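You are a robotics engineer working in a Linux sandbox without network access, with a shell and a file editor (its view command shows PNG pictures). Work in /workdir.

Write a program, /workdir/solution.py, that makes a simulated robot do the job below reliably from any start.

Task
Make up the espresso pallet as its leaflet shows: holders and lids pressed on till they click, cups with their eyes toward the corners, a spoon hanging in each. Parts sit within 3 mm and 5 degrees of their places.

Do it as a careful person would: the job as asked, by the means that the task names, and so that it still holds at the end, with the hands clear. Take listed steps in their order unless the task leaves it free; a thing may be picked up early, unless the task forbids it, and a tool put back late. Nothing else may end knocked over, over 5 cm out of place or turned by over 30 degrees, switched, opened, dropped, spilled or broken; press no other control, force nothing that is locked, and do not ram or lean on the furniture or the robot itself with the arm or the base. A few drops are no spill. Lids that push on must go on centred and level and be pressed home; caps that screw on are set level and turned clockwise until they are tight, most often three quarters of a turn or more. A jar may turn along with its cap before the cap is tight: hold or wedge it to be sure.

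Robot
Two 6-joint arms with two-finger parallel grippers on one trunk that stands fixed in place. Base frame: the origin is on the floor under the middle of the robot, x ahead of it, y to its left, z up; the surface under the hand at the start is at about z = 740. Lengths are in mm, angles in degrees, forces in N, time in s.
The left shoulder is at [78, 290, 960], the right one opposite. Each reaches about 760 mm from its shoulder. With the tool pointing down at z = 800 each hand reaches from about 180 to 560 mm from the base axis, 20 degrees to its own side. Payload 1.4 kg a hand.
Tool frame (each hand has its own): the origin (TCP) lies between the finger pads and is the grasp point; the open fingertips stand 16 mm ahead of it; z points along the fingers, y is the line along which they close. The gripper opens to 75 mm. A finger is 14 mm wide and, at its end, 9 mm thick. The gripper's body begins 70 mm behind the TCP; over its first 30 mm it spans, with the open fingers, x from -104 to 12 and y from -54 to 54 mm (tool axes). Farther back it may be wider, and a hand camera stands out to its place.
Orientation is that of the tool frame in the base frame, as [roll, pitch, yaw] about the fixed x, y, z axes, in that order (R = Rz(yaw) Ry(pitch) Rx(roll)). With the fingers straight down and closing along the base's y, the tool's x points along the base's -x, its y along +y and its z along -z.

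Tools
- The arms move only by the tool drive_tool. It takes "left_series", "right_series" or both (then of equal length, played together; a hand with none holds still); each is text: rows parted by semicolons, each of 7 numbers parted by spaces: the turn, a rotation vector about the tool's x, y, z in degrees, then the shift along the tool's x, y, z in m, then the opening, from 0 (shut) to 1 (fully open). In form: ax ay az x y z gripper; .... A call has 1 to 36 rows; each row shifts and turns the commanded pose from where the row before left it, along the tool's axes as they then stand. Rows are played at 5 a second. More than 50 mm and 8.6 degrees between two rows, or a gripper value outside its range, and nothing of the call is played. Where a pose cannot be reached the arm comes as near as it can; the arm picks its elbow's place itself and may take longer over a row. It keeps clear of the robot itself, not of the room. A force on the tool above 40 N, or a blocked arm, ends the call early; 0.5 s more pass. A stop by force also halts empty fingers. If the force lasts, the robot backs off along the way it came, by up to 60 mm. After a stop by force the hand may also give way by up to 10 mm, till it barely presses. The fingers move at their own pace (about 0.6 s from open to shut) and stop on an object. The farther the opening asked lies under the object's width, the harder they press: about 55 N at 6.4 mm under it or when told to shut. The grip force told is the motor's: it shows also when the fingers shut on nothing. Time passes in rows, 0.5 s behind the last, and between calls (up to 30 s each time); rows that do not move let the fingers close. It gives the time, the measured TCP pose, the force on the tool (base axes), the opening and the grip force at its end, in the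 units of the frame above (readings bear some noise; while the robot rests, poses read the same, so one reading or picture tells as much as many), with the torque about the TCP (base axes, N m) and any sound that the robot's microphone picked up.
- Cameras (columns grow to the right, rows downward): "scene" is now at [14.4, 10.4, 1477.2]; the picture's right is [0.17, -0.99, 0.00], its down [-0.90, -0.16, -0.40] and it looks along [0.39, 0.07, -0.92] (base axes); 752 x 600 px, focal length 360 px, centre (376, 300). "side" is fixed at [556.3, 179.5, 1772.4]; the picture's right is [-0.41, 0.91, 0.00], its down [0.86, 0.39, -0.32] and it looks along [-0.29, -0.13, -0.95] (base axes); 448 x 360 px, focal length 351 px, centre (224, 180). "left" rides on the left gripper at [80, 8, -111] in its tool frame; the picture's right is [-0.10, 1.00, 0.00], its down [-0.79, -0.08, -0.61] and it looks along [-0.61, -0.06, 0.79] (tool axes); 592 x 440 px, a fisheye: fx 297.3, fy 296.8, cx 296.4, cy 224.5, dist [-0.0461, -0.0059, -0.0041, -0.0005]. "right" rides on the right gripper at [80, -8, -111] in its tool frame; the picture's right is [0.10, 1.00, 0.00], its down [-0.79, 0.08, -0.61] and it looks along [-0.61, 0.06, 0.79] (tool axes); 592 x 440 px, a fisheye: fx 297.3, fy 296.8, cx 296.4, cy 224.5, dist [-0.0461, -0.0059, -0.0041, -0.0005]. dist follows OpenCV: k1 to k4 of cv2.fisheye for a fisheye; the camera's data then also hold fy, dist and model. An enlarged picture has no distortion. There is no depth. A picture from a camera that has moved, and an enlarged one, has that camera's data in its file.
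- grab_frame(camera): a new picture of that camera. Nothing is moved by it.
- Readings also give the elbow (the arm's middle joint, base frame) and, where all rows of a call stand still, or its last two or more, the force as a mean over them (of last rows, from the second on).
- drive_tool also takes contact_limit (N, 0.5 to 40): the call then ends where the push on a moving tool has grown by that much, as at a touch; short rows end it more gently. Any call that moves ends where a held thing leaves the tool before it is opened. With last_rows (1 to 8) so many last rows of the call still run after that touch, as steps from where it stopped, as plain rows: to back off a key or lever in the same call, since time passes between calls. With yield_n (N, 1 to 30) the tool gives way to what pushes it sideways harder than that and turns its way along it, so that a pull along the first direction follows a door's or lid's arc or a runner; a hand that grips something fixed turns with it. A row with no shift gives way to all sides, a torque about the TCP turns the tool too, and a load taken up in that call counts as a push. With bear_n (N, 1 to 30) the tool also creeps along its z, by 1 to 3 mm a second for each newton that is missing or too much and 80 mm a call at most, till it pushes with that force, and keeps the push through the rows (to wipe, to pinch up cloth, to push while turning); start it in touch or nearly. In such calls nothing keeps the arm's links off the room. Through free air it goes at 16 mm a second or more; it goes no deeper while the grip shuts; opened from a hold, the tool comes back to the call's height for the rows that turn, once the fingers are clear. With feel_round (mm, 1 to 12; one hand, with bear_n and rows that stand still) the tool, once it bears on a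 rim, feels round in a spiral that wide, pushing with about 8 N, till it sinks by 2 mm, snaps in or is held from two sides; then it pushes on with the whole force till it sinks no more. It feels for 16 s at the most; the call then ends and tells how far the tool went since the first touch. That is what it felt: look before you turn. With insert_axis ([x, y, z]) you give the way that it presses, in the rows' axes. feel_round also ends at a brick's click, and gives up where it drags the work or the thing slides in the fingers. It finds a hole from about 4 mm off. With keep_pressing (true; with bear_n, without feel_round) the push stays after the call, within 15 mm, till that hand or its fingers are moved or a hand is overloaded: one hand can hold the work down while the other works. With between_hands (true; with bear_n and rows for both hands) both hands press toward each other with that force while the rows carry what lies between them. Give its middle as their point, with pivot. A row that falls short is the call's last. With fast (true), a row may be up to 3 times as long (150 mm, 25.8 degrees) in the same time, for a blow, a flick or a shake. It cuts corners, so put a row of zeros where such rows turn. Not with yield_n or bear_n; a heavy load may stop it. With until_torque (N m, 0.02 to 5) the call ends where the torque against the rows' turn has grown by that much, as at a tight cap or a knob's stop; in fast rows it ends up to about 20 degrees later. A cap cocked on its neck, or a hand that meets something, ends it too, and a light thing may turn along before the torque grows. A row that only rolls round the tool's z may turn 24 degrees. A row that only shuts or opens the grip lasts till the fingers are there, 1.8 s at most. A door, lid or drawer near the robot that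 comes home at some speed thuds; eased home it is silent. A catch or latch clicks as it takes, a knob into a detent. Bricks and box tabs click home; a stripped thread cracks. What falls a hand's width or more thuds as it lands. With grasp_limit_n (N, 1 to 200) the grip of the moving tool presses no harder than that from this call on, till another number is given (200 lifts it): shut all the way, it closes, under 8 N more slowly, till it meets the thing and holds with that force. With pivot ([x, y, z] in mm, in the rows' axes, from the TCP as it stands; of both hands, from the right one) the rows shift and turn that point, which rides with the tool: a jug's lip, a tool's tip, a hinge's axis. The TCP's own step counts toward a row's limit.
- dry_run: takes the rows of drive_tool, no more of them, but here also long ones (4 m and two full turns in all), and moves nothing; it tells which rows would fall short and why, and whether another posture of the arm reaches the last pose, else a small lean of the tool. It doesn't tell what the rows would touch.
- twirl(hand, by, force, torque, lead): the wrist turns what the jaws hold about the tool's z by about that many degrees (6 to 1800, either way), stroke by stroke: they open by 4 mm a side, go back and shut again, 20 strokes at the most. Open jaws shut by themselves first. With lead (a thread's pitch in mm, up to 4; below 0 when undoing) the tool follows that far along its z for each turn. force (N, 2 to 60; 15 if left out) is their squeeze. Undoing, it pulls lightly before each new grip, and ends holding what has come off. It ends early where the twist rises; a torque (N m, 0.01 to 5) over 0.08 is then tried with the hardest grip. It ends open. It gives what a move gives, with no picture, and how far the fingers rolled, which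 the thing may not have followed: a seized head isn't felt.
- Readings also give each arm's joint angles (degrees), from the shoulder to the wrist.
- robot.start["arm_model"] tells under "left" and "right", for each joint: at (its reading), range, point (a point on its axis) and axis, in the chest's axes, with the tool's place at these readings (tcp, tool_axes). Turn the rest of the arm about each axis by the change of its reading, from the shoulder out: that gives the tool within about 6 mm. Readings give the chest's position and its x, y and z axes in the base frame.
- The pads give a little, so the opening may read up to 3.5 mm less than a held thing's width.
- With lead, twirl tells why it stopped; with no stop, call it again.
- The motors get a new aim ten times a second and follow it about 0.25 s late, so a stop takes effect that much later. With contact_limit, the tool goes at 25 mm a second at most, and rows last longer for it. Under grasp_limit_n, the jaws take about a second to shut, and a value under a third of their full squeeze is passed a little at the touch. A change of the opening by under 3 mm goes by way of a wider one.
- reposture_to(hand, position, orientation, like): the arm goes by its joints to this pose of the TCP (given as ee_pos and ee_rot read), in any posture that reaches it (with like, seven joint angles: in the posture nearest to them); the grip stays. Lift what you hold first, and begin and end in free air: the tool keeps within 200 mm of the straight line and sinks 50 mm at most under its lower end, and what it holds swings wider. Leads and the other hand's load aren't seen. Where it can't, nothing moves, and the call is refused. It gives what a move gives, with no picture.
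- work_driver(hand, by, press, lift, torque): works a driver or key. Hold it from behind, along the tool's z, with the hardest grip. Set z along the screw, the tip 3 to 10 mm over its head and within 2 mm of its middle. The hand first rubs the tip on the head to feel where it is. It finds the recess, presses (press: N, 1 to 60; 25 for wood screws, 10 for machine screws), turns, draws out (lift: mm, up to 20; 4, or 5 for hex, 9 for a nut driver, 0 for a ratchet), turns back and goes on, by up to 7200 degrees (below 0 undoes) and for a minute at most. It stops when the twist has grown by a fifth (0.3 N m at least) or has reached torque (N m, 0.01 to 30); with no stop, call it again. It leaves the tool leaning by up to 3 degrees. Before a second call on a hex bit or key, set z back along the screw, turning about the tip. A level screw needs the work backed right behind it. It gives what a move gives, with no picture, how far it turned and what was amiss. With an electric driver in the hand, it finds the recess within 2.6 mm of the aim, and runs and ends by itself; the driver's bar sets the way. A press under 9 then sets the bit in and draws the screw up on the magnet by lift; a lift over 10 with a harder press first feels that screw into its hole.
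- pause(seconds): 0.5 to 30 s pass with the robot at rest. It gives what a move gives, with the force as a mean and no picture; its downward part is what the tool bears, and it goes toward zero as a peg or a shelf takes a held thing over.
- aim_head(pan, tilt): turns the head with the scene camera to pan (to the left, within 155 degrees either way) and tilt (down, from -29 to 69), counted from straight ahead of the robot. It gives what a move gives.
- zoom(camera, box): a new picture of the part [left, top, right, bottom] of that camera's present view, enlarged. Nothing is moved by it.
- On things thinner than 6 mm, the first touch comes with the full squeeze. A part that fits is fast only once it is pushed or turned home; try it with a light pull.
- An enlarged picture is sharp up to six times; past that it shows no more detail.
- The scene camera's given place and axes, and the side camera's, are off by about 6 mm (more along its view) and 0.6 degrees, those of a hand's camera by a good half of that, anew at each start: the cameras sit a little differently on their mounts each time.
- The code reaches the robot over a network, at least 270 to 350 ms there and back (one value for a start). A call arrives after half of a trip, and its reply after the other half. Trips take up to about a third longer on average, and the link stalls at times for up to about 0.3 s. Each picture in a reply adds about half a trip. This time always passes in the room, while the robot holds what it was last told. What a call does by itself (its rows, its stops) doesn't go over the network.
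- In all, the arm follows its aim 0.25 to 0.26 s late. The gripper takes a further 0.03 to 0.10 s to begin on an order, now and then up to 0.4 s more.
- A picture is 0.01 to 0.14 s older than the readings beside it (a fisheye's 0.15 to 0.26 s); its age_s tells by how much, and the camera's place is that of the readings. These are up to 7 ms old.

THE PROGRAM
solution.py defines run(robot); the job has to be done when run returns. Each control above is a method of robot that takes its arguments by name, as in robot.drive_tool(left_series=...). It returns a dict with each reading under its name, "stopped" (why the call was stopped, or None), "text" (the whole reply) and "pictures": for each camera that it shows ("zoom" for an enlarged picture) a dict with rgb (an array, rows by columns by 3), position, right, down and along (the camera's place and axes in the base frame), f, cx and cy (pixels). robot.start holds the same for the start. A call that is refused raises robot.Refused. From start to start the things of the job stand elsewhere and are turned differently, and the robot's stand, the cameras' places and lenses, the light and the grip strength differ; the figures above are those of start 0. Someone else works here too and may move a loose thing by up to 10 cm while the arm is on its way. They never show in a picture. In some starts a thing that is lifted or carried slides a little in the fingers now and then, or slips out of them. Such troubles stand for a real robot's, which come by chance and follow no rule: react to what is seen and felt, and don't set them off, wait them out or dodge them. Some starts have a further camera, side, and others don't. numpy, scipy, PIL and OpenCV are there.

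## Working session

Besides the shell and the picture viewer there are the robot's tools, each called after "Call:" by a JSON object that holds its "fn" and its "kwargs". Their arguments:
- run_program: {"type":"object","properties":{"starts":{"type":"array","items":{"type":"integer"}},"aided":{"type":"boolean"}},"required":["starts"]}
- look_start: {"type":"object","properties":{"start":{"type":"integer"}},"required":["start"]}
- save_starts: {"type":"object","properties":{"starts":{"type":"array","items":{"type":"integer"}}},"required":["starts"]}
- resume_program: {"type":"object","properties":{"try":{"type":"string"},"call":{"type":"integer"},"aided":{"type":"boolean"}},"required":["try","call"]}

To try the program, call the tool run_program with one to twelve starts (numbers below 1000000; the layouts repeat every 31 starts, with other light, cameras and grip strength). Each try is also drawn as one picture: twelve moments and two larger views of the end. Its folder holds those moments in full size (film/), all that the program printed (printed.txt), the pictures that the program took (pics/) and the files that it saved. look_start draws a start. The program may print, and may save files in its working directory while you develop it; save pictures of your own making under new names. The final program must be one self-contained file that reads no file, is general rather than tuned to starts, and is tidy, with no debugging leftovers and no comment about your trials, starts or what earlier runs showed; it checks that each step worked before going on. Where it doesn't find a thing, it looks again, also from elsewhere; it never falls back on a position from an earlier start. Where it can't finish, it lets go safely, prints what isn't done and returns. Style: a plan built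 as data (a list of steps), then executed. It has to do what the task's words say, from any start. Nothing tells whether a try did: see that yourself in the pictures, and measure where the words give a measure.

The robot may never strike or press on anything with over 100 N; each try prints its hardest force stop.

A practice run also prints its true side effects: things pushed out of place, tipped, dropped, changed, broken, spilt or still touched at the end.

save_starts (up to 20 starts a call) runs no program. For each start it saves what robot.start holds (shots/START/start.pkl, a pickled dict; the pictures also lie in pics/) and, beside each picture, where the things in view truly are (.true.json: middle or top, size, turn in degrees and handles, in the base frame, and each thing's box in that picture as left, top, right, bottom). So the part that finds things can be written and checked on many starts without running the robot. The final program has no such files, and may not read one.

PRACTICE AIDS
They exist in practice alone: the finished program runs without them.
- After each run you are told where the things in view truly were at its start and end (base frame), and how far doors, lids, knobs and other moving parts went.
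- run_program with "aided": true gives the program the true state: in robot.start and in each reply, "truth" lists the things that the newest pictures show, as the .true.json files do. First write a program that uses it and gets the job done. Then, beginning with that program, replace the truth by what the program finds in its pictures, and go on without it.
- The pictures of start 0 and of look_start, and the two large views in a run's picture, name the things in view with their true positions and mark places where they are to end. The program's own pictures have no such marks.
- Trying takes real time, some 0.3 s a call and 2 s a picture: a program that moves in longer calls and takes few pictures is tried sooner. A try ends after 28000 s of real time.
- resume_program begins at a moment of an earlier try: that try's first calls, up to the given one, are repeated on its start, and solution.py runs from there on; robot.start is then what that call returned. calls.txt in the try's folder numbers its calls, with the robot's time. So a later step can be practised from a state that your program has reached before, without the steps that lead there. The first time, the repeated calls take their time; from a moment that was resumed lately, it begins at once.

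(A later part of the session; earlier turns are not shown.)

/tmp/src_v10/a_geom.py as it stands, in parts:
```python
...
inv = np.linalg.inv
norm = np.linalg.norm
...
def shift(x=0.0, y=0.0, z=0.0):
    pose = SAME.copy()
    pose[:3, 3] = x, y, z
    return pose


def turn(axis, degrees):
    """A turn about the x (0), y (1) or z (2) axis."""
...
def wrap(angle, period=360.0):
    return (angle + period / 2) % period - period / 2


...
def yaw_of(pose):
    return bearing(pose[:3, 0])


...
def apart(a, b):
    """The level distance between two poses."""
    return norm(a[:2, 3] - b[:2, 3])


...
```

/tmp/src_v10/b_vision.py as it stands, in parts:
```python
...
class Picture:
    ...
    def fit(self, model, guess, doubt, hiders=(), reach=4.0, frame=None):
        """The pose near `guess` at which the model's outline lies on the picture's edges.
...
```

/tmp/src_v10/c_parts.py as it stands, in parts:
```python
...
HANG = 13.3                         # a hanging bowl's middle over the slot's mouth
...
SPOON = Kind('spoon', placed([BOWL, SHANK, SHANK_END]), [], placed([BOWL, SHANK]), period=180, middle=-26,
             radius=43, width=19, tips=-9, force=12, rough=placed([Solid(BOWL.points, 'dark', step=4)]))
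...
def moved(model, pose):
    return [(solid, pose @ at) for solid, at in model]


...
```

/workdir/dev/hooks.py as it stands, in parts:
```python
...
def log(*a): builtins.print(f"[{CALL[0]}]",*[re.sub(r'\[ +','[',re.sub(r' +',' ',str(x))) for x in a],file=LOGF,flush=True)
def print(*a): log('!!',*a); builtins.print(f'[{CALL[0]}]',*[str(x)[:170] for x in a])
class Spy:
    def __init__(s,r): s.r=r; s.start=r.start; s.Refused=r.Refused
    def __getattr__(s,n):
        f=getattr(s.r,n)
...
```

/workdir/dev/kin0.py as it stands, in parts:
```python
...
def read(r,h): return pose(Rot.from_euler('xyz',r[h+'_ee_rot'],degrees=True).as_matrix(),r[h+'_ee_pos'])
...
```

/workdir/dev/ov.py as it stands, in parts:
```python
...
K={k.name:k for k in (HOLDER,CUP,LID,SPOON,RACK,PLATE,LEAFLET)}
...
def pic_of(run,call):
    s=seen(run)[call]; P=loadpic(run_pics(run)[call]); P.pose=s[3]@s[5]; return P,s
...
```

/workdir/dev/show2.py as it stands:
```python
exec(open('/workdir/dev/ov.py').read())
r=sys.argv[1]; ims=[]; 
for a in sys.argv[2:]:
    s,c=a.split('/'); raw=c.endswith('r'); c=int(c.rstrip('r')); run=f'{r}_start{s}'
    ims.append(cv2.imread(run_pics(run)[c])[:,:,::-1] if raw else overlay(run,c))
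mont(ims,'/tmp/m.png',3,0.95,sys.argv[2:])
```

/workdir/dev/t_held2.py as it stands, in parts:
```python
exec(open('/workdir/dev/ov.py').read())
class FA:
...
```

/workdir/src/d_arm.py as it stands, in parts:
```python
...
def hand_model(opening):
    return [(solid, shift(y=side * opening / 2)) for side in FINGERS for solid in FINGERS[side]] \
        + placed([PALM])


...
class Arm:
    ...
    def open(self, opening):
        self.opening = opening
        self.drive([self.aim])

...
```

```bash
cd /workdir; export OMP_NUM_THREADS=1 OPENBLAS_NUM_THREADS=1; python3 dev/show2.py 024 14/758 14/1264 14/1346 14/758r 14/1264r 14/1346r; cat dev/ov.py; sed -n 382,421p runs/024_start14/log.txt | cut -c1-170
```

```text
exec(open('/workdir/dev/lib.py').read())
K={k.name:k for k in (HOLDER,CUP,LID,SPOON,RACK,PLATE,LEAFLET)}
@functools.cache
def run_pics(run):
    calls=[l.split() for l in open(f'/workdir/runs/{run}/calls.txt') if l.split() and l.split()[0].isdigit()]
    pc=[int(c[0]) for c in calls if c[3] in('zoom','grab_frame')]
    fs=sorted(glob.glob(f'/workdir/runs/{run}/pics/*.png'),key=lambda f:int(f.split('/')[-1].split('_')[0]))
    fs=[f for f in fs if not f.split('/')[-1].startswith('000')]
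    return dict(zip(pc[::-1],fs[::-1]))
@functools.cache
def seen(run): return {s[0]:s for s in pickle.load(open(f'/workdir/runs/{run}/seen.pkl','rb'))}
def pic_of(run,call):
    s=seen(run)[call]; P=loadpic(run_pics(run)[call]); P.pose=s[3]@s[5]; return P,s
def overlay(run,call,up=1):
    P,s=pic_of(run,call); k=K[s[2].split()[-1]]; H=moved(hand_model(s[4]),s[3])
    m=k.whole
    if k is PLATE: m=[q for nm,p in s[8] if abs(apply(inv(s[7]),p[:3,3])[:2]).max()<90 for q in moved(K[nm].whole,inv(s[7])@p)]
    return draw(P,m,s[7],H,up)
def bundle(make,p0,views,fixed=(),doubt=(20,20,20,3,3,3),widths=(1.5,1.,.7,.5,.4),sig=1.5):
    names=[k for k in p0 if k not in fixed]; p=dict(p0); poses=[v[1] for v in views]
    mk=lambda p:[make(p,*v[2:]) for v in views] if len(views[0])>2 else [make(p)]*len(views)
    dbs=doubt if np.ndim(doubt)==2 else [doubt]*len(views)
    for w in widths:
        ms=mk(p); E=[]
        for i,v in enumerate(views):
            P=v[0]; m=ms[i]; H_=getattr(P,'hid',()); poses[i]=P.fit(m,poses[i],dbs[i],H_,reach=w*2).pose
            o=P.outline(m,poses[i],H_); px,n=P.normals(poses[i],*o[:3]); s=P.scale_at(poses[i][:3,3]); g,c=P.edges(px,n,o[3],max(2,w*s)); k=c>.2
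            E.append((px[k]+n[k]*g[k,None],n[k],c[k],px[k],s,o[0][k]))
        from scipy.spatial import cKDTree
        def resid(m,i,pose):
            P=views[i][0]; eye=apply(inv(pose),P.pose[:3,3]); A=[];N=[]
            for solid,at in m:
                if solid.cue:
                    st=solid.step; solid.step=.15; a,t=solid.outline(apply(inv(at),eye)); solid.step=st
                    a=apply(at,a); A.append(a); N.append(t@at[:3,:3].T)
            A=np.vstack(A);N=np.vstack(N); k=cKDTree(A).query(E[i][5])[1]
            px=P.project(apply(pose,A[k])); n=unit(P.project(apply(pose,A[k]+.2*N[k]))-px)[:,::-1]*[1,-1]; n*=np.sign(np.sum(n*E[i][1],1))[:,None]
            return np.sum((px-E[i][0])*n,1)*np.sqrt(E[i][2])/E[i][4]
        r0=[resid(ms[i],i,poses[i]) for i in range(len(views))]; off=np.r_[0,np.cumsum([len(r) for r in r0])]; r=np.concatenate(r0)
        J=np.zeros((len(r),len(names)+6*len(views)))
        for j,k in enumerate(names):
            mm=mk({**p,k:p[k]+.05}); J[:,j]=((np.concatenate([resid(mm[i],i,poses[i]) for i in range(len(views))])-r)/.05).clip(-3,3)
        for i in range(len(views)):
            for j in range(6): J[off[i]:off[i+1],len(names)+6*i+j]=(resid(ms[i],i,poses[i]@from_twist(np.eye(6)[j]*.02))-r0[i])/.02
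        x=np.zeros(J.shape[1]); pr=np.r_[[1/sig**2]*len(names),1/np.square(dbs).ravel()]; d0=np.r_[[p[k]-p0[k] for k in names],np.zeros(6*len(views))]
        for it in range(8):
            W=1/(1+((r+J@x)/(w/2.5))**2)**2/.15**2; H=J.T*W@J+np.diag(pr); x=np.linalg.solve(H,-J.T*W@r-pr*d0)
        for j,k in enumerate(names): p[k]+=x[j]
        for i in range(len(views)): poses[i]=poses[i]@from_twist(x[len(names)+6*i:][:6])
    sd=np.sqrt(np.diag(inv(H)))
    print(' '.join(f'{k}={p[k]:.2f}({sd[j]:.2f})' for j,k in enumerate(names)),'med res',np.median(abs(r+J@x)).round(3))
    return p,poses
def view(run,call,but=()):
    P,s=pic_of(run,call); P.hid=moved(hand_model(s[4]+2*(s[4]<60)),s[3]); return P,s[7]
def view_in(run,call):
    P,s=pic_of(run,call); P.hid=moved(hand_model(s[4]+2*(s[4]<60)),s[3])+[q for nm,p in s[8] if nm!='leaflet' and not(nm==s[2].split()[-1] and norm(p[:3,3]-s[7][:3,3])<12) for q in moved(K[nm].bulk,p)]+BOARD; return P,s[7]
[692] choose ==== move left spoon [553.3 117.2] h0 p38 -> [522.1 -18.6 850. ] H0 base cup drop 8 cost 82.0 t1338.4 cpu316 
[695] refit plate True [469.6 67. 768.4] y-11.7 t1.3 d[0.8 3.5 1.4 0.9] 0.65/149 0.66/150 0.69/221
[696] refit cup True [522.2 101.1 774.2] y32.8 t1.2 d[0. -0.3 0.2 -0. ] 0.76/97 0.00/0 0.83/152
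[699] refit plate True [469.2 67.5 768.5] y-12.2 t1.3 d[-0.4 0.4 0.1 -0.5] 0.63/185 0.68/263
[700] refit cup True [522. 100.8 774.5] y32.3 t1.1 d[-0.1 -0.3 0.2 -0. ] 0.77/98 0.00/0 0.84/147
[703] settle n2 miss [0.7 0. -1.9 0. -0.2 -0.2] 
[704] refit plate True [470.3 67.6 769.5] y-12.1 t1.2 d[1.1 0.1 1. 0.1] 0.59/193 0.65/269
[705] refit cup True [522. 100.5 774.2] y32.4 t1.2 d[-1. -0.4 -1.3 -0. ] 0.66/83 0.00/0 0.74/124
[707]  drive {'grasp_limit_n': 12} F [-0.8, 0.7, -0.2] z 856.2 w 18.1  
[708] sight_load spoon w18.1 t1.2 d[0. 0. 0. -0. -0. 0.] 1.00/15
[710] stays cup True 0.92/100
[711] sight_load spoon True w18.1 t1.8 d[-0. -0.2 0.8 -0.2 -1.1 0.2] 0.92/120 0.92/119 0.92/119 0.92/119
[713] refit plate True [468.2 63.2 770.1] y-11.9 t0.2 d[-2.1 -4.3 0.6 0.2] 0.87/137 0.88/139 0.88/199
[714] refit cup True [503.2 13.1 775.8] y-58.3 t0.3 d[-0. -0.2 -0. -0. ] 0.97/92 0.00/0 0.96/155
[715] sight_load spoon True w17.7 t0.9 d[0.4 0.1 0.1 0.9 -0.2 -0.7] 0.94/121 0.88/115 0.89/115 0.90/117
[718] refit plate True [468.4 62.8 769.2] y-11.9 t0.6 d[0.2 -0.4 -0.9 0. ] 0.77/154 0.82/225
[719] refit cup True [503.4 12.6 775.4] y-58.2 t0.8 d[-0.1 -0.2 0.1 -0. ] 0.90/112 0.00/0 0.93/175
[720] sight_load spoon True w17.7 t0.2 d[0. -0. -0. -0. 0. 0.] 0.90/101 0.90/97 0.88/91 0.90/97
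[721] line_up n9 0 [1.1 -0.7 58.5 0.1 -0.1 0. ] 
[725] lower [0.3 0.2 53.4 -0. 0.1 0. ] 
[726] strays 0.9 1.00/104
[727] lower [-0.5 -0.3 50. -0.1 0.2 -0. ] 
[728] strays 0.8 1.00/99
[730] lower [-0.1 -0. 49.2 -0. 0.1 0. ] 
[731] strays 0.6 0.99/99
[732] lower [-1. -0.4 46.1 -0.1 0.2 -0. ] 
[733] strays 0.8 1.00/98
[738] lower [3.5 1.4 43.3 0.3 -0.6 -0. ] 
[739] strays 3.5 0.51/48
[743] lower [2.8 2.5 44.2 0.2 -0.6 0.1] 
[744] strays 4.0 0.71/67
[749] lower [2.4 0.1 44.2 0.2 -0.6 -0.1] 
[750] strays 3.1 1.00/95
[751] seat spoon True n30 
[756] refit plate True [467.7 68.4 767.8] y-13.0 t1.2 d[-0.7 5.6 0.8 -1.1] 0.56/321 0.59/338 0.59/495
[757] refit cup True [501.4 17.7 773.3] y-60.5 t1.1 d[-0.2 0.4 0.7 -1.2] 0.66/85 0.93/55 0.68/199
[758] refit spoon True [518.6 -15.4 850.1] y-60.3 t2.7 d[-0.8 0.6 -0. 0.2] 0.52/42 0.52/45 0.79/78
[758] sight_spoon True lean [-3.2 -0.6] tool [22.8 -19.9 70.5] w 24.9 0.2 truth [] [] 
[758] survey >>>> spoon [-0.9 -0.4 -0. 0.6 -3.2 0.3] az-45 c2 truth [] [] 0.64/27
[758] #### checkpoint 17 the spoon at corner 3
```

View /tmp/m.png

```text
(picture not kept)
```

```bash
cd /workdir; sed -n 120,306p src/b_vision.py
```

```text
        if self.dist is None:
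            scale = 1 / np.maximum(local[..., 2], 1e-3)
        else:
            radius = norm(local[..., :2], axis=-1) + 1e-9
            angle = np.minimum(np.arctan2(radius, local[..., 2]), 1.4)
            scale = angle * self.bent(angle) / radius
        return local[..., :2] * scale[..., None] * self.focal + self.centre

    def on_level(self, pixels, z):
        """Where the pixels' rays meet the level plane at height z."""
        flat = (np.asarray(pixels, float) - self.centre) / self.focal
        if self.dist is not None:
            angle = radius = norm(flat, axis=-1, keepdims=True) + 1e-9
            for _ in range(8):
                angle = radius / self.bent(angle)
            flat = flat * np.tan(angle) / radius
        rays = np.concatenate([flat, np.ones_like(flat[..., :1])], -1) @ self.pose[:3, :3].T
        return self.pose[:3, 3] + rays * (z - self.pose[2, 3]) / np.minimum(rays[..., 2:], -1e-3)

    def shows(self, pixels, margin=3):
        u, v = np.moveaxis(abs(pixels - self.size / 2), -1, 0)
        inside = (u < self.size[0] / 2 - margin) & (v < self.size[1] / 2 - margin)
        if self.dist is not None:
            inside &= norm(pixels - self.centre, axis=-1) < 0.96 * self.focal[0]
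        return inside

    def scale_at(self, point):
        """Pixels to the mm."""
        return self.focal[0] / norm(point - self.pose[:3, 3])

    @staticmethod
    def green(colours):
        r, g, b = np.moveaxis(colours, -1, 0)
        return (g - np.maximum(r, b)) / (g + 15)

    @staticmethod
    def blue(colours):
        return (colours[..., 2] - colours[..., 0]) / (colours[..., 2] + 15)

    @staticmethod
    def unshaded(colours):
        """The colours of a blue thing, as if it were evenly lit."""
        return colours * 400 / (colours[..., 2:] + 1)

    def contrast(self, inner, outer, cues):
        """From 0 to 1: how well the colours on an outline's two sides suit its cue."""
        inside, outside = inner @ SUM, outer @ SUM
        light = (inside - outside) / (np.maximum(inside, outside) + 45)
        green = self.green(inner) - self.green(outer)
        blue = self.blue(inner) - self.blue(outer)
        pale = self.unshaded(inner)[..., 0] - self.unshaded(outer)[..., 0]
        either = np.maximum(abs(light) / 0.1, abs(blue) / 0.25)
        return np.choose(cues, [green / 0.2, blue / 0.3, -light / 0.2, light / 0.1, pale / 14,
                                either]).clip(0, 1)

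    def outline(self, model, pose, hiders=()):
        """The model's outline in view, in its own frame: points, directions, insides, cues."""
        eye = apply(inv(pose), self.pose[:3, 3])
        parts = []
        for index, (solid, at) in enumerate(model):
            if solid.cue:
                points, along = solid.outline(apply(inv(at), eye))
                same = [*apply(at, solid.middle), CUES.index(solid.cue), index]
                parts.append(np.c_[apply(at, points), along @ at[:3, :3].T, [same] * len(points)])
        rows = np.vstack(parts)
        rows = rows[self.shows(self.project(apply(pose, rows[:, :3])))]
        points, owners = rows[:, :3], rows[:, 10].astype(int)
        seen = np.ones(len(rows), bool)
        front = 1 - 1 / norm(points - eye, axis=1)
        names = np.array([solid.blend for solid, _ in model], object)[owners]
        flat = np.array([solid.planes is None for solid, _ in model])[owners]
        for index, (solid, at) in enumerate(model):
            if solid.planes is not None:
                entry = solid.crossing(apply(inv(at), eye), apply(inv(at), points), -0.15)
                blends = (names == solid.blend) & (solid.blend is not None)
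                seen &= (owners == index) | (blends & flat) | ~(entry < np.where(blends, np.inf, front))
        for solid, at in self.in_front(hiders, apply(pose, points)):
            if solid.planes is not None:
                local = inv(at) @ pose
                seen &= solid.crossing(apply(local, eye), apply(local, points), 1.5) > 1
        return points[seen], rows[seen, 3:6], rows[seen, 6:9], rows[seen, 9].astype(int)

    def in_front(self, hiders, points):
        """Those of the hiders that come near a line of sight to the points."""
        if not hiders:
            return []
        middles, radii = balls_round(hiders)
        middles -= self.pose[:3, 3]
        beside = np.sum(middles ** 2, 1) - (unit(points - self.pose[:3, 3]) @ middles.T) ** 2
        return itertools.compress(hiders, (beside < (radii + 3) ** 2).any(0))

    def normals(self, pose, points, along, insides):
        """The outline's pixels and its outward normals there."""
        pixels = self.project(apply(pose, points))
        normals = unit(self.project(apply(pose, points + 0.2 * along)) - pixels)[:, ::-1] * [1, -1]
        outward = np.sum(normals * (pixels - self.project(apply(pose, insides))), 1)
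        return pixels, normals * np.where(outward < 0, -1, 1)[:, None]

    def blank(self, solid):
        """Wipes out a thing that stands in front of the camera, so that its edges do not count."""
        mask = np.zeros(self.image.shape[:2], np.uint8)
        cv2.fillConvexPoly(mask, cv2.convexHull(self.project(solid.points).astype(np.int32)), 1)
        self.blanked = cv2.dilate(mask, np.ones((9, 9))) > 0

    def grain(self, blur):
        """The edges' direction at each pixel, as cosine and sine of twice its angle."""
        if blur not in self.grains:
            level = np.log(self.image + 15)
            gx, gy = (cv2.Sobel(level, -1, i, 1 - i) / 8 for i in (1, 0))
            sums = np.dstack([(gx * gx - gy * gy) @ SUM, 2 * gx * gy @ SUM, (gx * gx + gy * gy) @ SUM])
            sums[self.blanked] = 0
            sums = cv2.GaussianBlur(sums, (0, 0), blur)
            self.grains[blur] = sums[..., :2] / (sums[..., 2:] + 0.0001 / blur)
        return self.grains[blur]

    def scan(self, model, pose, offsets, hiders=(), gap=1.5, samples=110):
        """How well the outline fits with the model shifted by each offset (base axes)."""
        points, along, insides, cues = self.outline(model, pose, hiders)
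        if len(points) < 8:
            return np.zeros(len(offsets))
        keep = np.unique(np.linspace(0, len(points) - 1, samples).astype(int))
        normals = self.normals(pose, points[keep], along[keep], insides[keep])[1]
        plain = cues[keep] == CUES.index('any')
        x, y = normals[plain].T
        scores = np.zeros(len(offsets))
        for i in range(0, len(offsets), 500):
            pixels = self.project(apply(pose, points[keep]) + offsets[i:i + 500, None])
            fits = np.zeros(pixels.shape[:2])
            if plain.any():
                grain = sample(self.grain(round(gap * 1.5) / 2), pixels[:, plain])
                fits[:, plain] = grain[..., 0] * (x * x - y * y) + grain[..., 1] * 2 * x * y
            if not plain.all():
                sides = [sample(self.image, (pixels + k * normals)[:, ~plain]) for k in (-gap, gap)]
                fits[:, ~plain] = self.contrast(*sides, cues[keep][~plain])
            scores[i:i + 500] = (fits * self.shows(pixels)).mean(1)
        return scores * len(points) / (len(points) + 8)

    def edges(self, pixels, normals, cues, reach):
        """Along each normal: how far off the best edge lies, and how clear it is."""
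        steps = np.arange(-round(2 * reach) - 5, round(2 * reach) + 6) / 2
        colours = sample(self.image, pixels[:, None] + normals[:, None] * steps[:, None])
        pale = cues == CUES.index('pale')
        colours[pale] = self.unshaded(colours[pale])
        slope = norm(colours[:, 2:] - colours[:, :-2], axis=-1)[:, 2:-2]
        middle = slope[:, 1:-1]
        suits = self.contrast(colours[:, :-8], colours[:, 8:], cues[:, None])
        peaks = (middle >= slope[:, :-2]) & (middle >= slope[:, 2:])
        clear = peaks * suits * middle / (middle + 8)
        best = np.argmax(clear / (1 + 0.6 * (steps[4:-4] / reach) ** 2), 1)
        rows = np.arange(len(best))
        a, b, c = (slope[rows, best + i] for i in range(3))
        return steps[4:-4][best] + (0.25 * (a - c) / (a - 2 * b + c - 1e-6)).clip(-0.3, 0.3), \
            clear[rows, best]

    def fit(self, model, guess, doubt, hiders=(), reach=4.0, frame=None):
        """The pose near `guess` at which the model's outline lies on the picture's edges.

        `doubt` gives the guess's uncertainty along and about the axes of `frame`.
        """
        frame = shift(*guess[:3, 3]) if frame is None else frame
        twist, prior = np.zeros(6), np.diag(1 / np.square(np.array(doubt, float)))
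        scale, local = self.scale_at(frame[:3, 3]), inv(frame) @ guess

        def pose_at(t):
            return frame @ from_twist(t) @ local

        last = max(2.5, 0.9 * scale)
        for width in np.geomspace(max(reach * scale, last), last, 4):
            pose = pose_at(twist)
            points, along, insides, cues = self.outline(model, pose, hiders)
            if len(points) < 12:
                return Fit(guess)
            pixels, normals = self.normals(pose, points, along, insides)
            gaps, clear = self.edges(pixels, normals, cues, width)
            slopes = np.stack([np.sum((self.project(apply(pose_at(twist + d), points)) - pixels)
                                      * normals, 1) / 0.01 for d in np.eye(6) * 0.01], 1)
            step = np.zeros(6)
            for soft in np.geomspace(width, width / 3.5, 6):
                weights = clear * (clear > 0.15) / (1 + ((gaps - slopes @ step) / soft) ** 2) ** 2
                weight = slopes.T * weights @ slopes / (2 * soft) ** 2
                pull = slopes.T * weights @ gaps / (2 * soft) ** 2
                step = np.linalg.solve(weight + prior, pull - prior @ twist)
            twist = twist + step
        good = (clear > 0.15) & (abs(gaps - slopes @ step) < last / 2)
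        return Fit(pose_at(twist), good.mean(), good.sum(), np.sqrt(np.diag(inv(weight + prior))))
```

```bash
cd /workdir; export OMP_NUM_THREADS=1 OPENBLAS_NUM_THREADS=1; cat src/e_find.py | sed -n 1,109p; cat /tmp/plan_a.txt; ls runs | tail -20
```

```text
# ---------------------------------------------------------------- finding things in pictures

def grid(reach, step):
    ticks = np.arange(-round(reach / step), round(reach / step) + 1) * step
    return box(ticks, ticks, (0,))


def best_shift(picture, model, guesses, reach, hiders=(), axes=np.eye(3), toll=0.02):
    """Of the guesses, each shifted by up to `reach` along two axes, the one that fits best.

    The whole `reach` costs `toll` of the score.
    """
    step = max(1.0, reach / 12)
    offsets = grid(reach, step) @ axes
    gap = max(1.5, 0.8 * step * picture.scale_at(guesses[0][:3, 3]))
    scores = np.array([picture.scan(model, guess, offsets, hiders, gap) for guess in guesses])
    scores -= toll * norm(offsets, axis=1) / reach
    i, j = np.unravel_index(np.argmax(scores), scores.shape)
    return Fit(shift(*offsets[j]) @ guesses[i], scores[i, j])


def turns_of(pose, angles):
    return [pose @ turn(2, angle) for angle in angles]


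def leans(ahead, aside=(0,)):
    return [turn(0, a) @ turn(1, b) for a in aside for b in ahead]


def locate(picture, model, guess, frame, reach, doubt, hiders, variants=(SAME,)):
    """Fits a model that may be `reach` from the guess any way, and turned in `frame` as the variants are."""
    view = unit(frame[:3, 3] - picture.pose[:3, 3])
    depths = [shift(*depth * reach * view) for depth in ((0, -0.5, 0.5) if reach > 10 else (0,))]
    starts = [best_shift(picture, model, [depth @ frame @ variant @ inv(frame) @ guess for depth in depths],
                         reach, hiders, np.vstack([square_to(view), view])) for variant in variants]
    fits = sorted(starts, key=lambda fit: -fit.score)[:6]
    for width in (5, 2.5) if reach > 10 else (2.5 if len(variants) < 20 else 1.5,):
        fits = [picture.fit(model, fit.pose, doubt, hiders, width, fit.pose @ inv(guess) @ frame) for fit in fits]
    return max(fits, key=lambda fit: fit.matched / (fit.matched + 6) * fit.score)


def best_turn(picture, kind, pose, span, hiders=()):
    """The pose, turned by up to `span` to where the marks fit best."""
    gap = max(1.5, 0.8 * picture.scale_at(pose[:3, 3]))
    return max(turns_of(pose, np.arange(-span, span + 1, 3.0)),
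               key=lambda p: picture.scan(kind.marks_alone, p, np.zeros((1, 3)), hiders, gap)[0])


def fit_turn(picture, kind, pose, span, hiders):
    """The pose, turned just as the marks show; None where too little of them is to be seen."""
    near = best_turn(picture, kind, pose, span, hiders)
    fit = picture.fit(kind.marks_alone, near, (0.4, 0.4, 0.01, 0.01, 0.01, 4), hiders, 1.5, near)
    change = yaw_of(inv(pose) @ fit.pose)
    if fit.score < 0.55 or fit.matched < (24 if abs(change) < 5 else 36) or fit.spread[5] > 1.6:
        return None
    return pose @ turn(2, change)


def candidates(picture, model, yaws, spots, step):
    """Those of the spots, `step` apart, where the model may stand; best first."""
    spots = spots[picture.shows(picture.project(spots))]
    tiles = np.unique(spots // 200, axis=0, return_inverse=True)[1].ravel()
    found = []
    for tile in range(tiles.max(initial=-1) + 1):
        here = spots[tiles == tile]
        middle = here.mean(0)
        gap = max(1.5, 0.7 * step * picture.scale_at(middle))
        for yaw in yaws:
            scores = picture.scan(model, standing(*middle, yaw), here - middle, gap=gap, samples=44)
            found += [(scores[i], standing(*here[i], yaw)) for i in np.argsort(-scores)[:120]
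                      if scores[i] > 0.3]
    kept = []
    for _, pose in sorted(found, key=lambda item: -item[0]):
        if len(kept) < 16 and all(apart(pose, other) > 35 for other in kept):
            kept.append(pose)
    return kept


def fit_standing(picture, kind, model, guess, reach, hiders):
    """Fits a part that stands level, up to `reach` from the guess and turned any way."""
    fit = best_shift(picture, model, turns_of(guess, (0,) if kind.marks else (0, -2, 2, -4, 4)), reach, hiders)
    fit = picture.fit(model, fit.pose, (4, 4, 15, 0.01, 0.01, 0.01 if kind.marks else 4), hiders,
                      max(2.5, kind.radius / 25))
    if kind.marks and fit.score > 0.45:
        pose = best_turn(picture, kind, fit.pose, kind.period / 2, hiders)
        fit.pose = picture.fit(kind.whole, pose, (1, 1, 1, 0.01, 0.01, 3), hiders, 1.5).pose
    return fit


class Head:
    """The scene camera."""

    def __init__(self, robot):
        self.robot = robot
        self.lens = Picture(robot.start['pictures']['scene'])
        self.error = np.eye(4)

    def look(self, points=None, size=0.0):
        if points is None:
            data = self.robot.grab_frame(camera='scene')['pictures']['scene']
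        else:
            data = self.robot.zoom(camera='scene',
                                   box=frame_round(self.lens, points, size))['pictures']['zoom']
        picture = Picture(data)
        picture.pose = self.lens.pose = self.error @ picture.pose
        picture.blank(BOARD[0][0])
        return picture


020_start37
020_start63
020_start64
020_start70
021_start38
021_start39
021_start40
021_start62
022_start41
022_start42
022_start65
022_start67
023_start66
023_start93
023_start96
023_start98
024_start12
024_start13
024_start14
024_start15
```

```bash
cd /workdir; export OMP_NUM_THREADS=1 OPENBLAS_NUM_THREADS=1; cat > dev/t_twist.py <<'E'
exec(open('/workdir/dev/ov.py').read())
TW=range(-21,22,3)
for run in sys.argv[1:]:
    for l in open(f'/workdir/runs/{run}/log.txt'):
        if 'survey >>>> spoon [' not in l: continue
        c=int(l[1:l.index(']')])
        try: P,s=pic_of(run,c)
        except KeyError: continue
        if s[2]!='spoon': continue
        pose=s[7]; cups=[p for nm,p in s[8] if nm=='cup' and apart(p,pose)<50]
        if not cups: continue
        cup=cups[0]
        H=moved(hand_model(s[4]),s[3])+[q for nm,p in s[8] if nm!='leaflet' and not(nm=='spoon' and apart(p,pose)<12) for q in moved(K[nm].bulk,p)]
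        tr=lambda nm,p:[t for t in s[9] if t['name'].endswith(nm) and norm(np.array(t['centre'][:2])-p[:2,3])<30]
        a,b=tr('spoon',pose),tr('cup',cup)
        true=wrap(a[0]['yaw']-b[0]['yaw'],180) if a and b else np.nan
        old=wrap(yaw_of(inv(cup)@pose),180)
        frame=pose@shift(z=-HANG)
        fits=[P.fit(SPOON.body,pose@turn(2,t-old),(0.7,0.7,0.5,1,1,1),H,1.5,frame) for t in TW]
        sc=np.array([f.score for f in fits]); i=np.argmax(sc-abs(np.array(TW))/400)
        free=P.fit(SPOON.body,fits[i].pose,(1,1,0.7,2,2,12),H,1.,frame)
        print(run[-8:],c,l.split(' az')[1].split()[0],f'true {true:.0f} old {old:.1f} new {TW[i]} free {wrap(yaw_of(inv(cup)@free.pose),180):.1f} {free.score:.2f}',' '.join(f'{x*100:.0f}' for x in sc))
E
python3 dev/t_twist.py 024_start14 023_start96 023_start93 023_start98 023_start66
```

```text
_start14 692 45 true nan old 0.0 new 0 free -0.0 0.78 55 67 69 62 64 78 69 79 69 66 70 67 58 52 53
_start14 758 -45 true nan old 0.3 new -6 free -7.0 0.84 56 62 69 81 83 84 75 78 78 73 69 72 73 64 52
_start14 826 49 true nan old 1.5 new -6 free -7.1 0.97 67 68 71 91 96 96 87 87 86 79 73 67 57 56 60
_start14 894 41 true nan old -0.0 new -6 free -4.4 0.85 53 66 70 74 79 90 84 87 89 76 59 61 58 56 61
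_start14 961 47 true nan old 0.1 new 0 free -0.3 0.82 56 60 62 63 63 67 81 81 73 60 59 48 42 45 48
_start14 1028 47 true nan old 0.1 new 6 free 5.4 0.88 52 63 73 87 88 78 85 86 83 89 71 73 67 65 61
_start14 1059 -48 true nan old -0.2 new -9 free -8.0 0.83 60 65 65 82 85 77 74 78 79 76 71 75 65 65 45
_start14 1068 44 true nan old -0.6 new 0 free -0.6 0.89 62 66 79 82 72 71 88 89 84 71 67 55 54 54 60
_start14 1094 42 true nan old -0.1 new 0 free -0.1 0.85 54 56 71 71 69 64 78 85 83 73 53 48 52 47 47
_start14 1101 47 true nan old -0.4 new 0 free -0.9 0.85 60 68 69 66 66 69 81 86 74 66 61 56 55 48 47
_start14 1120 45 true nan old -0.2 new 0 free -0.1 0.89 61 67 70 65 61 80 82 89 80 70 68 53 55 56 56
_start14 1148 59 true nan old -4.9 new -6 free -5.3 0.91 60 63 72 74 80 91 88 81 62 56 52 44 43 42 41
_start14 1165 59 true nan old -4.7 new -3 free -4.7 0.90 58 65 70 72 78 90 91 81 68 57 52 54 44 44 36
_start14 1172 -49 true nan old 3.5 new 9 free 7.6 0.82 50 49 48 42 47 45 56 77 81 80 84 72 70 73 68
_start14 1197 -47 true nan old 0.4 new 3 free 0.4 0.83 55 55 53 58 51 67 79 82 85 80 65 67 57 54 59
_start14 1231 46 true nan old -2.6 new -3 free -2.6 0.91 76 86 85 86 91 88 91 88 78 69 61 71 67 67 59
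_start14 1254 48 true nan old -1.0 new 0 free -1.0 0.92 63 72 86 84 85 73 91 93 81 82 71 57 63 68 64
_start14 1264 -40 true nan old 0.7 new -9 free -8.5 0.90 67 75 75 79 91 88 78 88 88 77 67 58 54 49 43
_start14 1272 42 true nan old 0.9 new 0 free 0.6 0.82 48 47 61 70 58 59 71 82 74 57 53 43 45 43 39
_start14 1279 47 true nan old -0.7 new 0 free -0.6 0.87 63 64 66 63 62 72 86 88 74 68 68 67 59 56 49
_start14 1299 43 true nan old -0.6 new 0 free -0.7 0.88 59 68 70 65 68 80 87 88 73 67 66 56 54 52 53
_start14 1330 43 true nan old 0.1 new 0 free 0.1 0.86 61 67 69 69 67 70 77 87 77 70 67 62 62 59 57
_start14 1338 -51 true nan old 1.3 new 0 free 1.4 0.90 49 54 56 54 58 72 78 91 89 72 81 78 67 61 69
_start14 1346 -49 true nan old 1.1 new -9 free -8.8 0.83 64 67 64 69 79 73 72 74 77 66 69 67 61 46 42
_start14 1355 43 true nan old -0.1 new 0 free -0.1 0.85 51 60 69 74 70 60 77 85 83 64 59 43 45 54 50
_start96 561 47 true 0 old -0.2 new -6 free -4.7 0.90 59 61 73 89 89 95 89 91 80 80 76 73 64 60 53
_start96 636 -46 true 1 old 2.0 new 3 free 2.0 0.98 65 72 69 62 72 60 74 97 98 86 72 72 75 75 62
_start96 758 46 true 0 old -1.5 new 0 free -1.4 0.90 57 63 79 85 81 89 92 94 88 76 57 62 55 53 58
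_start96 910 49 true 1 old -0.2 new -3 free -3.6 0.90 55 56 64 60 77 82 83 81 70 65 55 49 44 35 53
_start96 1012 40 true 1 old 1.5 new 3 free 1.7 0.86 73 74 74 76 77 66 72 82 86 74 67 60 64 65 62
_start96 1075 41 true 1 old 0.8 new 3 free 0.9 0.95 47 62 72 80 81 86 89 94 96 79 74 55 53 50 52
_start96 1147 -47 true -1 old 0.2 new 0 free 0.2 0.88 62 60 62 48 64 68 83 88 80 82 67 70 79 82 72
_start96 1157 -46 true -31 old 2.4 new 3 free 1.1 0.95 67 71 65 61 65 65 87 94 95 85 92 83 78 69 72
_start96 1185 -16 true -31 old 1.1 new 0 free 1.0 0.98 64 76 77 78 81 81 93 96 96 93 82 80 69 64 67
_start96 1248 40 true 1 old 1.4 new 0 free 1.9 0.76 66 63 72 73 70 61 67 77 75 69 66 58 54 56 54
_start96 1334 40 true 0 old -0.9 new 0 free -0.9 0.98 53 60 81 80 80 89 96 98 89 82 76 55 58 53 55
_start96 1354 40 true 0 old -0.9 new -3 free -1.0 0.93 70 76 77 78 75 88 96 93 81 60 59 59 58 55 54
_start96 1373 -48 true 0 old 1.2 new 0 free 1.1 0.85 42 45 50 44 47 63 66 82 82 83 72 77 62 70 69
_start96 1392 42 true 0 old 1.1 new 0 free 1.1 0.94 56 65 71 75 75 86 86 94 94 80 62 65 61 56 55
_start96 1482 -50 true 1 old 1.6 new 3 free 1.8 0.87 52 56 54 62 60 75 75 86 87 80 74 72 78 79 82
_start96 1552 -47 true -31 old 0.0 new 0 free -0.0 0.95 62 64 60 62 62 82 91 94 83 86 68 74 72 72 61
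_start96 1616 41 true 0 old 0.4 new 0 free 0.6 0.76 63 66 71 68 72 59 67 76 75 63 62 52 52 55 49
_start93 564 -53 true 3 old 1.5 new 9 free 8.4 0.93 49 54 56 62 65 66 79 77 82 88 89 82 74 73 70
_start93 632 43 true 0 old -0.9 new 0 free -1.2 0.71 41 45 54 59 59 57 66 69 57 43 44 35 35 31 33
_start93 704 49 true 5 old 2.5 new 3 free 2.8 0.90 37 37 50 63 74 74 66 84 91 79 70 67 62 52 50
_start93 768 -40 true 0 old 0.0 new 0 free 0.2 0.90 60 66 53 57 73 81 86 90 82 76 69 78 72 59 57
_start93 803 -46 true 2 old 2.3 new 3 free 2.4 0.83 56 57 59 60 51 54 71 81 83 72 77 81 84 62 60
_start93 820 53 true 0 old -1.9 new -3 free -4.2 0.77 51 61 61 68 70 70 80 79 67 58 55 49 40 39 38
_start93 841 43 true 0 old -1.1 new -3 free -1.3 0.78 45 52 63 66 63 59 79 74 67 54 51 53 48 41 46
_start93 863 43 true 0 old -1.0 new -6 free -3.2 0.75 47 55 62 66 68 80 76 73 73 49 51 44 43 45 44
_start93 888 42 true 2 old 1.5 new 0 free 1.5 0.79 49 60 62 68 70 70 80 80 78 67 62 56 49 50 54
_start93 901 51 true 5 old 2.9 new 3 free 3.5 0.88 42 40 48 46 73 70 64 75 88 80 71 64 66 41 42
_start93 944 -41 true 0 old 0.2 new 0 free 0.2 0.86 58 62 54 61 76 82 84 88 82 78 71 77 72 58 57
_start93 969 -41 true 1 old 2.2 new 3 free 2.4 0.87 57 57 55 53 65 73 67 88 92 84 83 73 77 73 57
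_start93 980 -49 true 2 old 3.2 new 3 free 3.4 0.84 62 60 56 54 59 65 59 77 82 83 84 75 78 69 58
_start93 997 54 true 2 old 0.3 new 0 free 0.9 0.82 44 54 58 59 63 63 75 83 82 73 65 64 63 63 67
_start93 1017 43 true 2 old -1.0 new -3 free -3.4 0.81 48 53 58 64 62 78 80 79 80 61 50 48 47 44 43
_start93 1040 44 true 2 old -2.0 new -6 free -3.4 0.71 46 57 59 57 69 75 73 68 69 57 58 55 50 47 47
_start93 1053 52 true 5 old 2.6 new 3 free 3.1 0.89 52 44 45 60 70 75 63 82 87 79 69 64 60 43 43
_start93 1074 49 true 2 old -0.6 new 0 free -0.6 0.88 39 47 66 72 69 70 85 89 78 72 68 48 56 64 49
_start93 1081 -40 true 1 old 1.2 new 3 free 1.6 0.86 61 67 68 62 73 76 69 82 88 77 82 76 78 66 52
_start93 1094 -49 true 2 old 3.2 new 3 free 3.4 0.85 63 64 58 54 63 59 58 78 84 79 82 76 80 71 55
_start93 1111 53 true 2 old -0.6 new 0 free 0.4 0.81 49 50 66 66 72 69 76 85 85 66 52 44 46 42 54
_start98 810 -57 true 0 old 1.1 new 6 free 5.5 0.85 41 41 39 44 44 52 65 83 84 85 78 66 56 41 44
_start98 880 46 true -1 old -1.1 new 0 free -2.0 0.91 63 73 78 77 74 80 91 91 80 74 55 64 73 68 64
_start98 1025 42 true 0 old 0.8 new 0 free 0.8 0.94 44 62 67 74 79 84 83 93 92 80 80 72 70 70 69
_start98 1180 -43 true 0 old 0.3 new 0 free 0.3 0.96 67 56 56 63 76 82 92 96 92 84 70 68 60 55 44
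_start98 1254 49 true -3 old -3.7 new -3 free -3.7 0.95 56 67 80 81 73 94 95 80 74 60 49 45 40 36 41
_start98 1280 61 true 2 old 0.5 new 0 free 0.5 0.95 45 45 52 55 75 89 91 95 76 57 47 50 49 52 45
_start98 1351 42 true 0 old -2.1 new -3 free -2.5 0.76 64 63 69 68 63 69 78 74 63 66 52 50 41 43 38
_start98 1369 42 true 0 old -2.1 new -3 free -2.3 0.92 63 70 77 78 67 79 91 90 80 66 56 56 52 49 54
_start98 1377 -47 true 0 old 0.7 new 0 free 0.9 0.87 40 39 49 46 52 68 82 89 82 74 74 65 58 54 54
_start98 1402 -43 true 0 old 0.6 new 0 free 0.6 0.91 55 51 47 62 68 74 81 92 89 68 67 78 73 66 59
_start98 1409 46 true -3 old -2.2 new -3 free -2.8 0.95 61 59 76 81 74 94 97 92 83 91 70 61 63 66 70
_start98 1434 -45 true -1 old -0.2 new -3 free -0.3 0.87 56 51 61 60 68 72 87 86 79 75 66 69 72 76 58
_start98 1441 59 true 2 old 0.9 new 0 free 0.9 0.94 51 51 54 55 76 82 91 92 89 70 61 58 55 55 43
_start98 1448 44 true 0 old -2.3 new -3 free -2.4 0.88 67 68 78 77 62 85 91 87 77 69 59 60 65 57 53
_start98 1456 -48 true 0 old -0.1 new 0 free -0.1 0.95 62 57 61 52 71 77 93 95 83 65 78 82 72 61 55
_start66 573 46 true 3 old 1.8 new 0 free 2.2 0.77 54 62 74 76 75 70 73 79 78 75 66 60 53 55 60
_start66 647 42 true 2 old 1.8 new 0 free 1.9 0.83 58 65 73 75 75 67 69 84 83 79 64 57 61 66 63
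_start66 726 46 true -1 old -3.2 new -6 free -3.6 0.90 65 67 80 78 75 84 82 78 67 65 62 62 54 55 57
_start66 791 -49 true -2 old -0.3 new 0 free -0.2 0.99 56 53 57 59 66 84 97 98 93 78 81 78 75 62 49
_start66 864 42 true 1 old 0.3 new 0 free 0.2 0.89 48 63 71 77 74 89 82 91 89 70 72 57 55 54 57
_start66 924 47 true 0 old -2.4 new 3 free 0.6 0.92 53 64 74 72 71 84 91 89 93 80 58 65 55 56 58
_start66 932 44 true 2 old 0.9 new 0 free 1.0 0.85 65 69 78 80 76 65 74 85 85 72 70 64 58 60 59
_start66 940 -50 true -1 old -0.3 new 0 free -0.3 0.98 58 58 60 58 67 84 99 99 89 89 78 73 60 63 52
_start66 971 -94 true 0 old 0.1 new 0 free 0.5 0.89 49 51 60 74 73 78 81 89 81 70 67 58 47 42 32
_start66 999 -50 true 4 old -3.7 new -6 free -4.1 0.96 54 63 68 79 88 96 93 79 81 79 78 74 62 48 50
_start66 1008 44 true 1 old -0.0 new 0 free 0.1 0.93 47 59 74 77 77 90 85 93 90 78 70 66 63 66 67
_start66 1040 43 true 1 old 0.4 new 3 free 0.4 0.92 62 68 76 79 77 81 83 90 92 76 67 55 54 52 52
_start66 1047 -45 true 0 old -0.2 new 0 free 0.2 0.97 66 53 56 57 69 88 96 98 92 78 77 83 72 74 70
_start66 1065 -48 true 0 old 0.2 new 0 free 0.2 0.78 46 49 50 64 66 65 69 78 75 74 65 71 64 65 58
_start66 1089 -47 true 0 old -0.2 new 0 free -0.2 0.80 54 61 67 55 71 72 77 80 72 81 73 79 69 69 61
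_start66 1097 54 true 2 old 0.8 new 0 free 0.8 0.90 53 63 68 73 76 83 80 92 85 79 74 66 63 59 57
_start66 1132 -91 true -1 old 2.5 new 0 free 2.4 0.69 47 51 46 53 54 53 66 77 75 67 59 54 49 43 36
_start66 1152 -50 true -1 old 0.5 new 0 free 0.5 0.96 64 62 63 74 76 77 96 96 95 80 78 78 69 70 56
_start66 1161 44 true 1 old 0.3 new 0 free 0.4 0.90 58 64 71 76 75 67 83 90 90 76 69 66 59 56 53
_start66 1168 -45 true 0 old 0.1 new 0 free 0.1 0.81 51 52 57 63 69 66 77 82 72 83 70 74 71 71 56
_start66 1176 43 true 2 old 1.6 new 0 free 1.8 0.87 68 71 74 78 77 70 74 88 86 82 64 62 59 60 55
```

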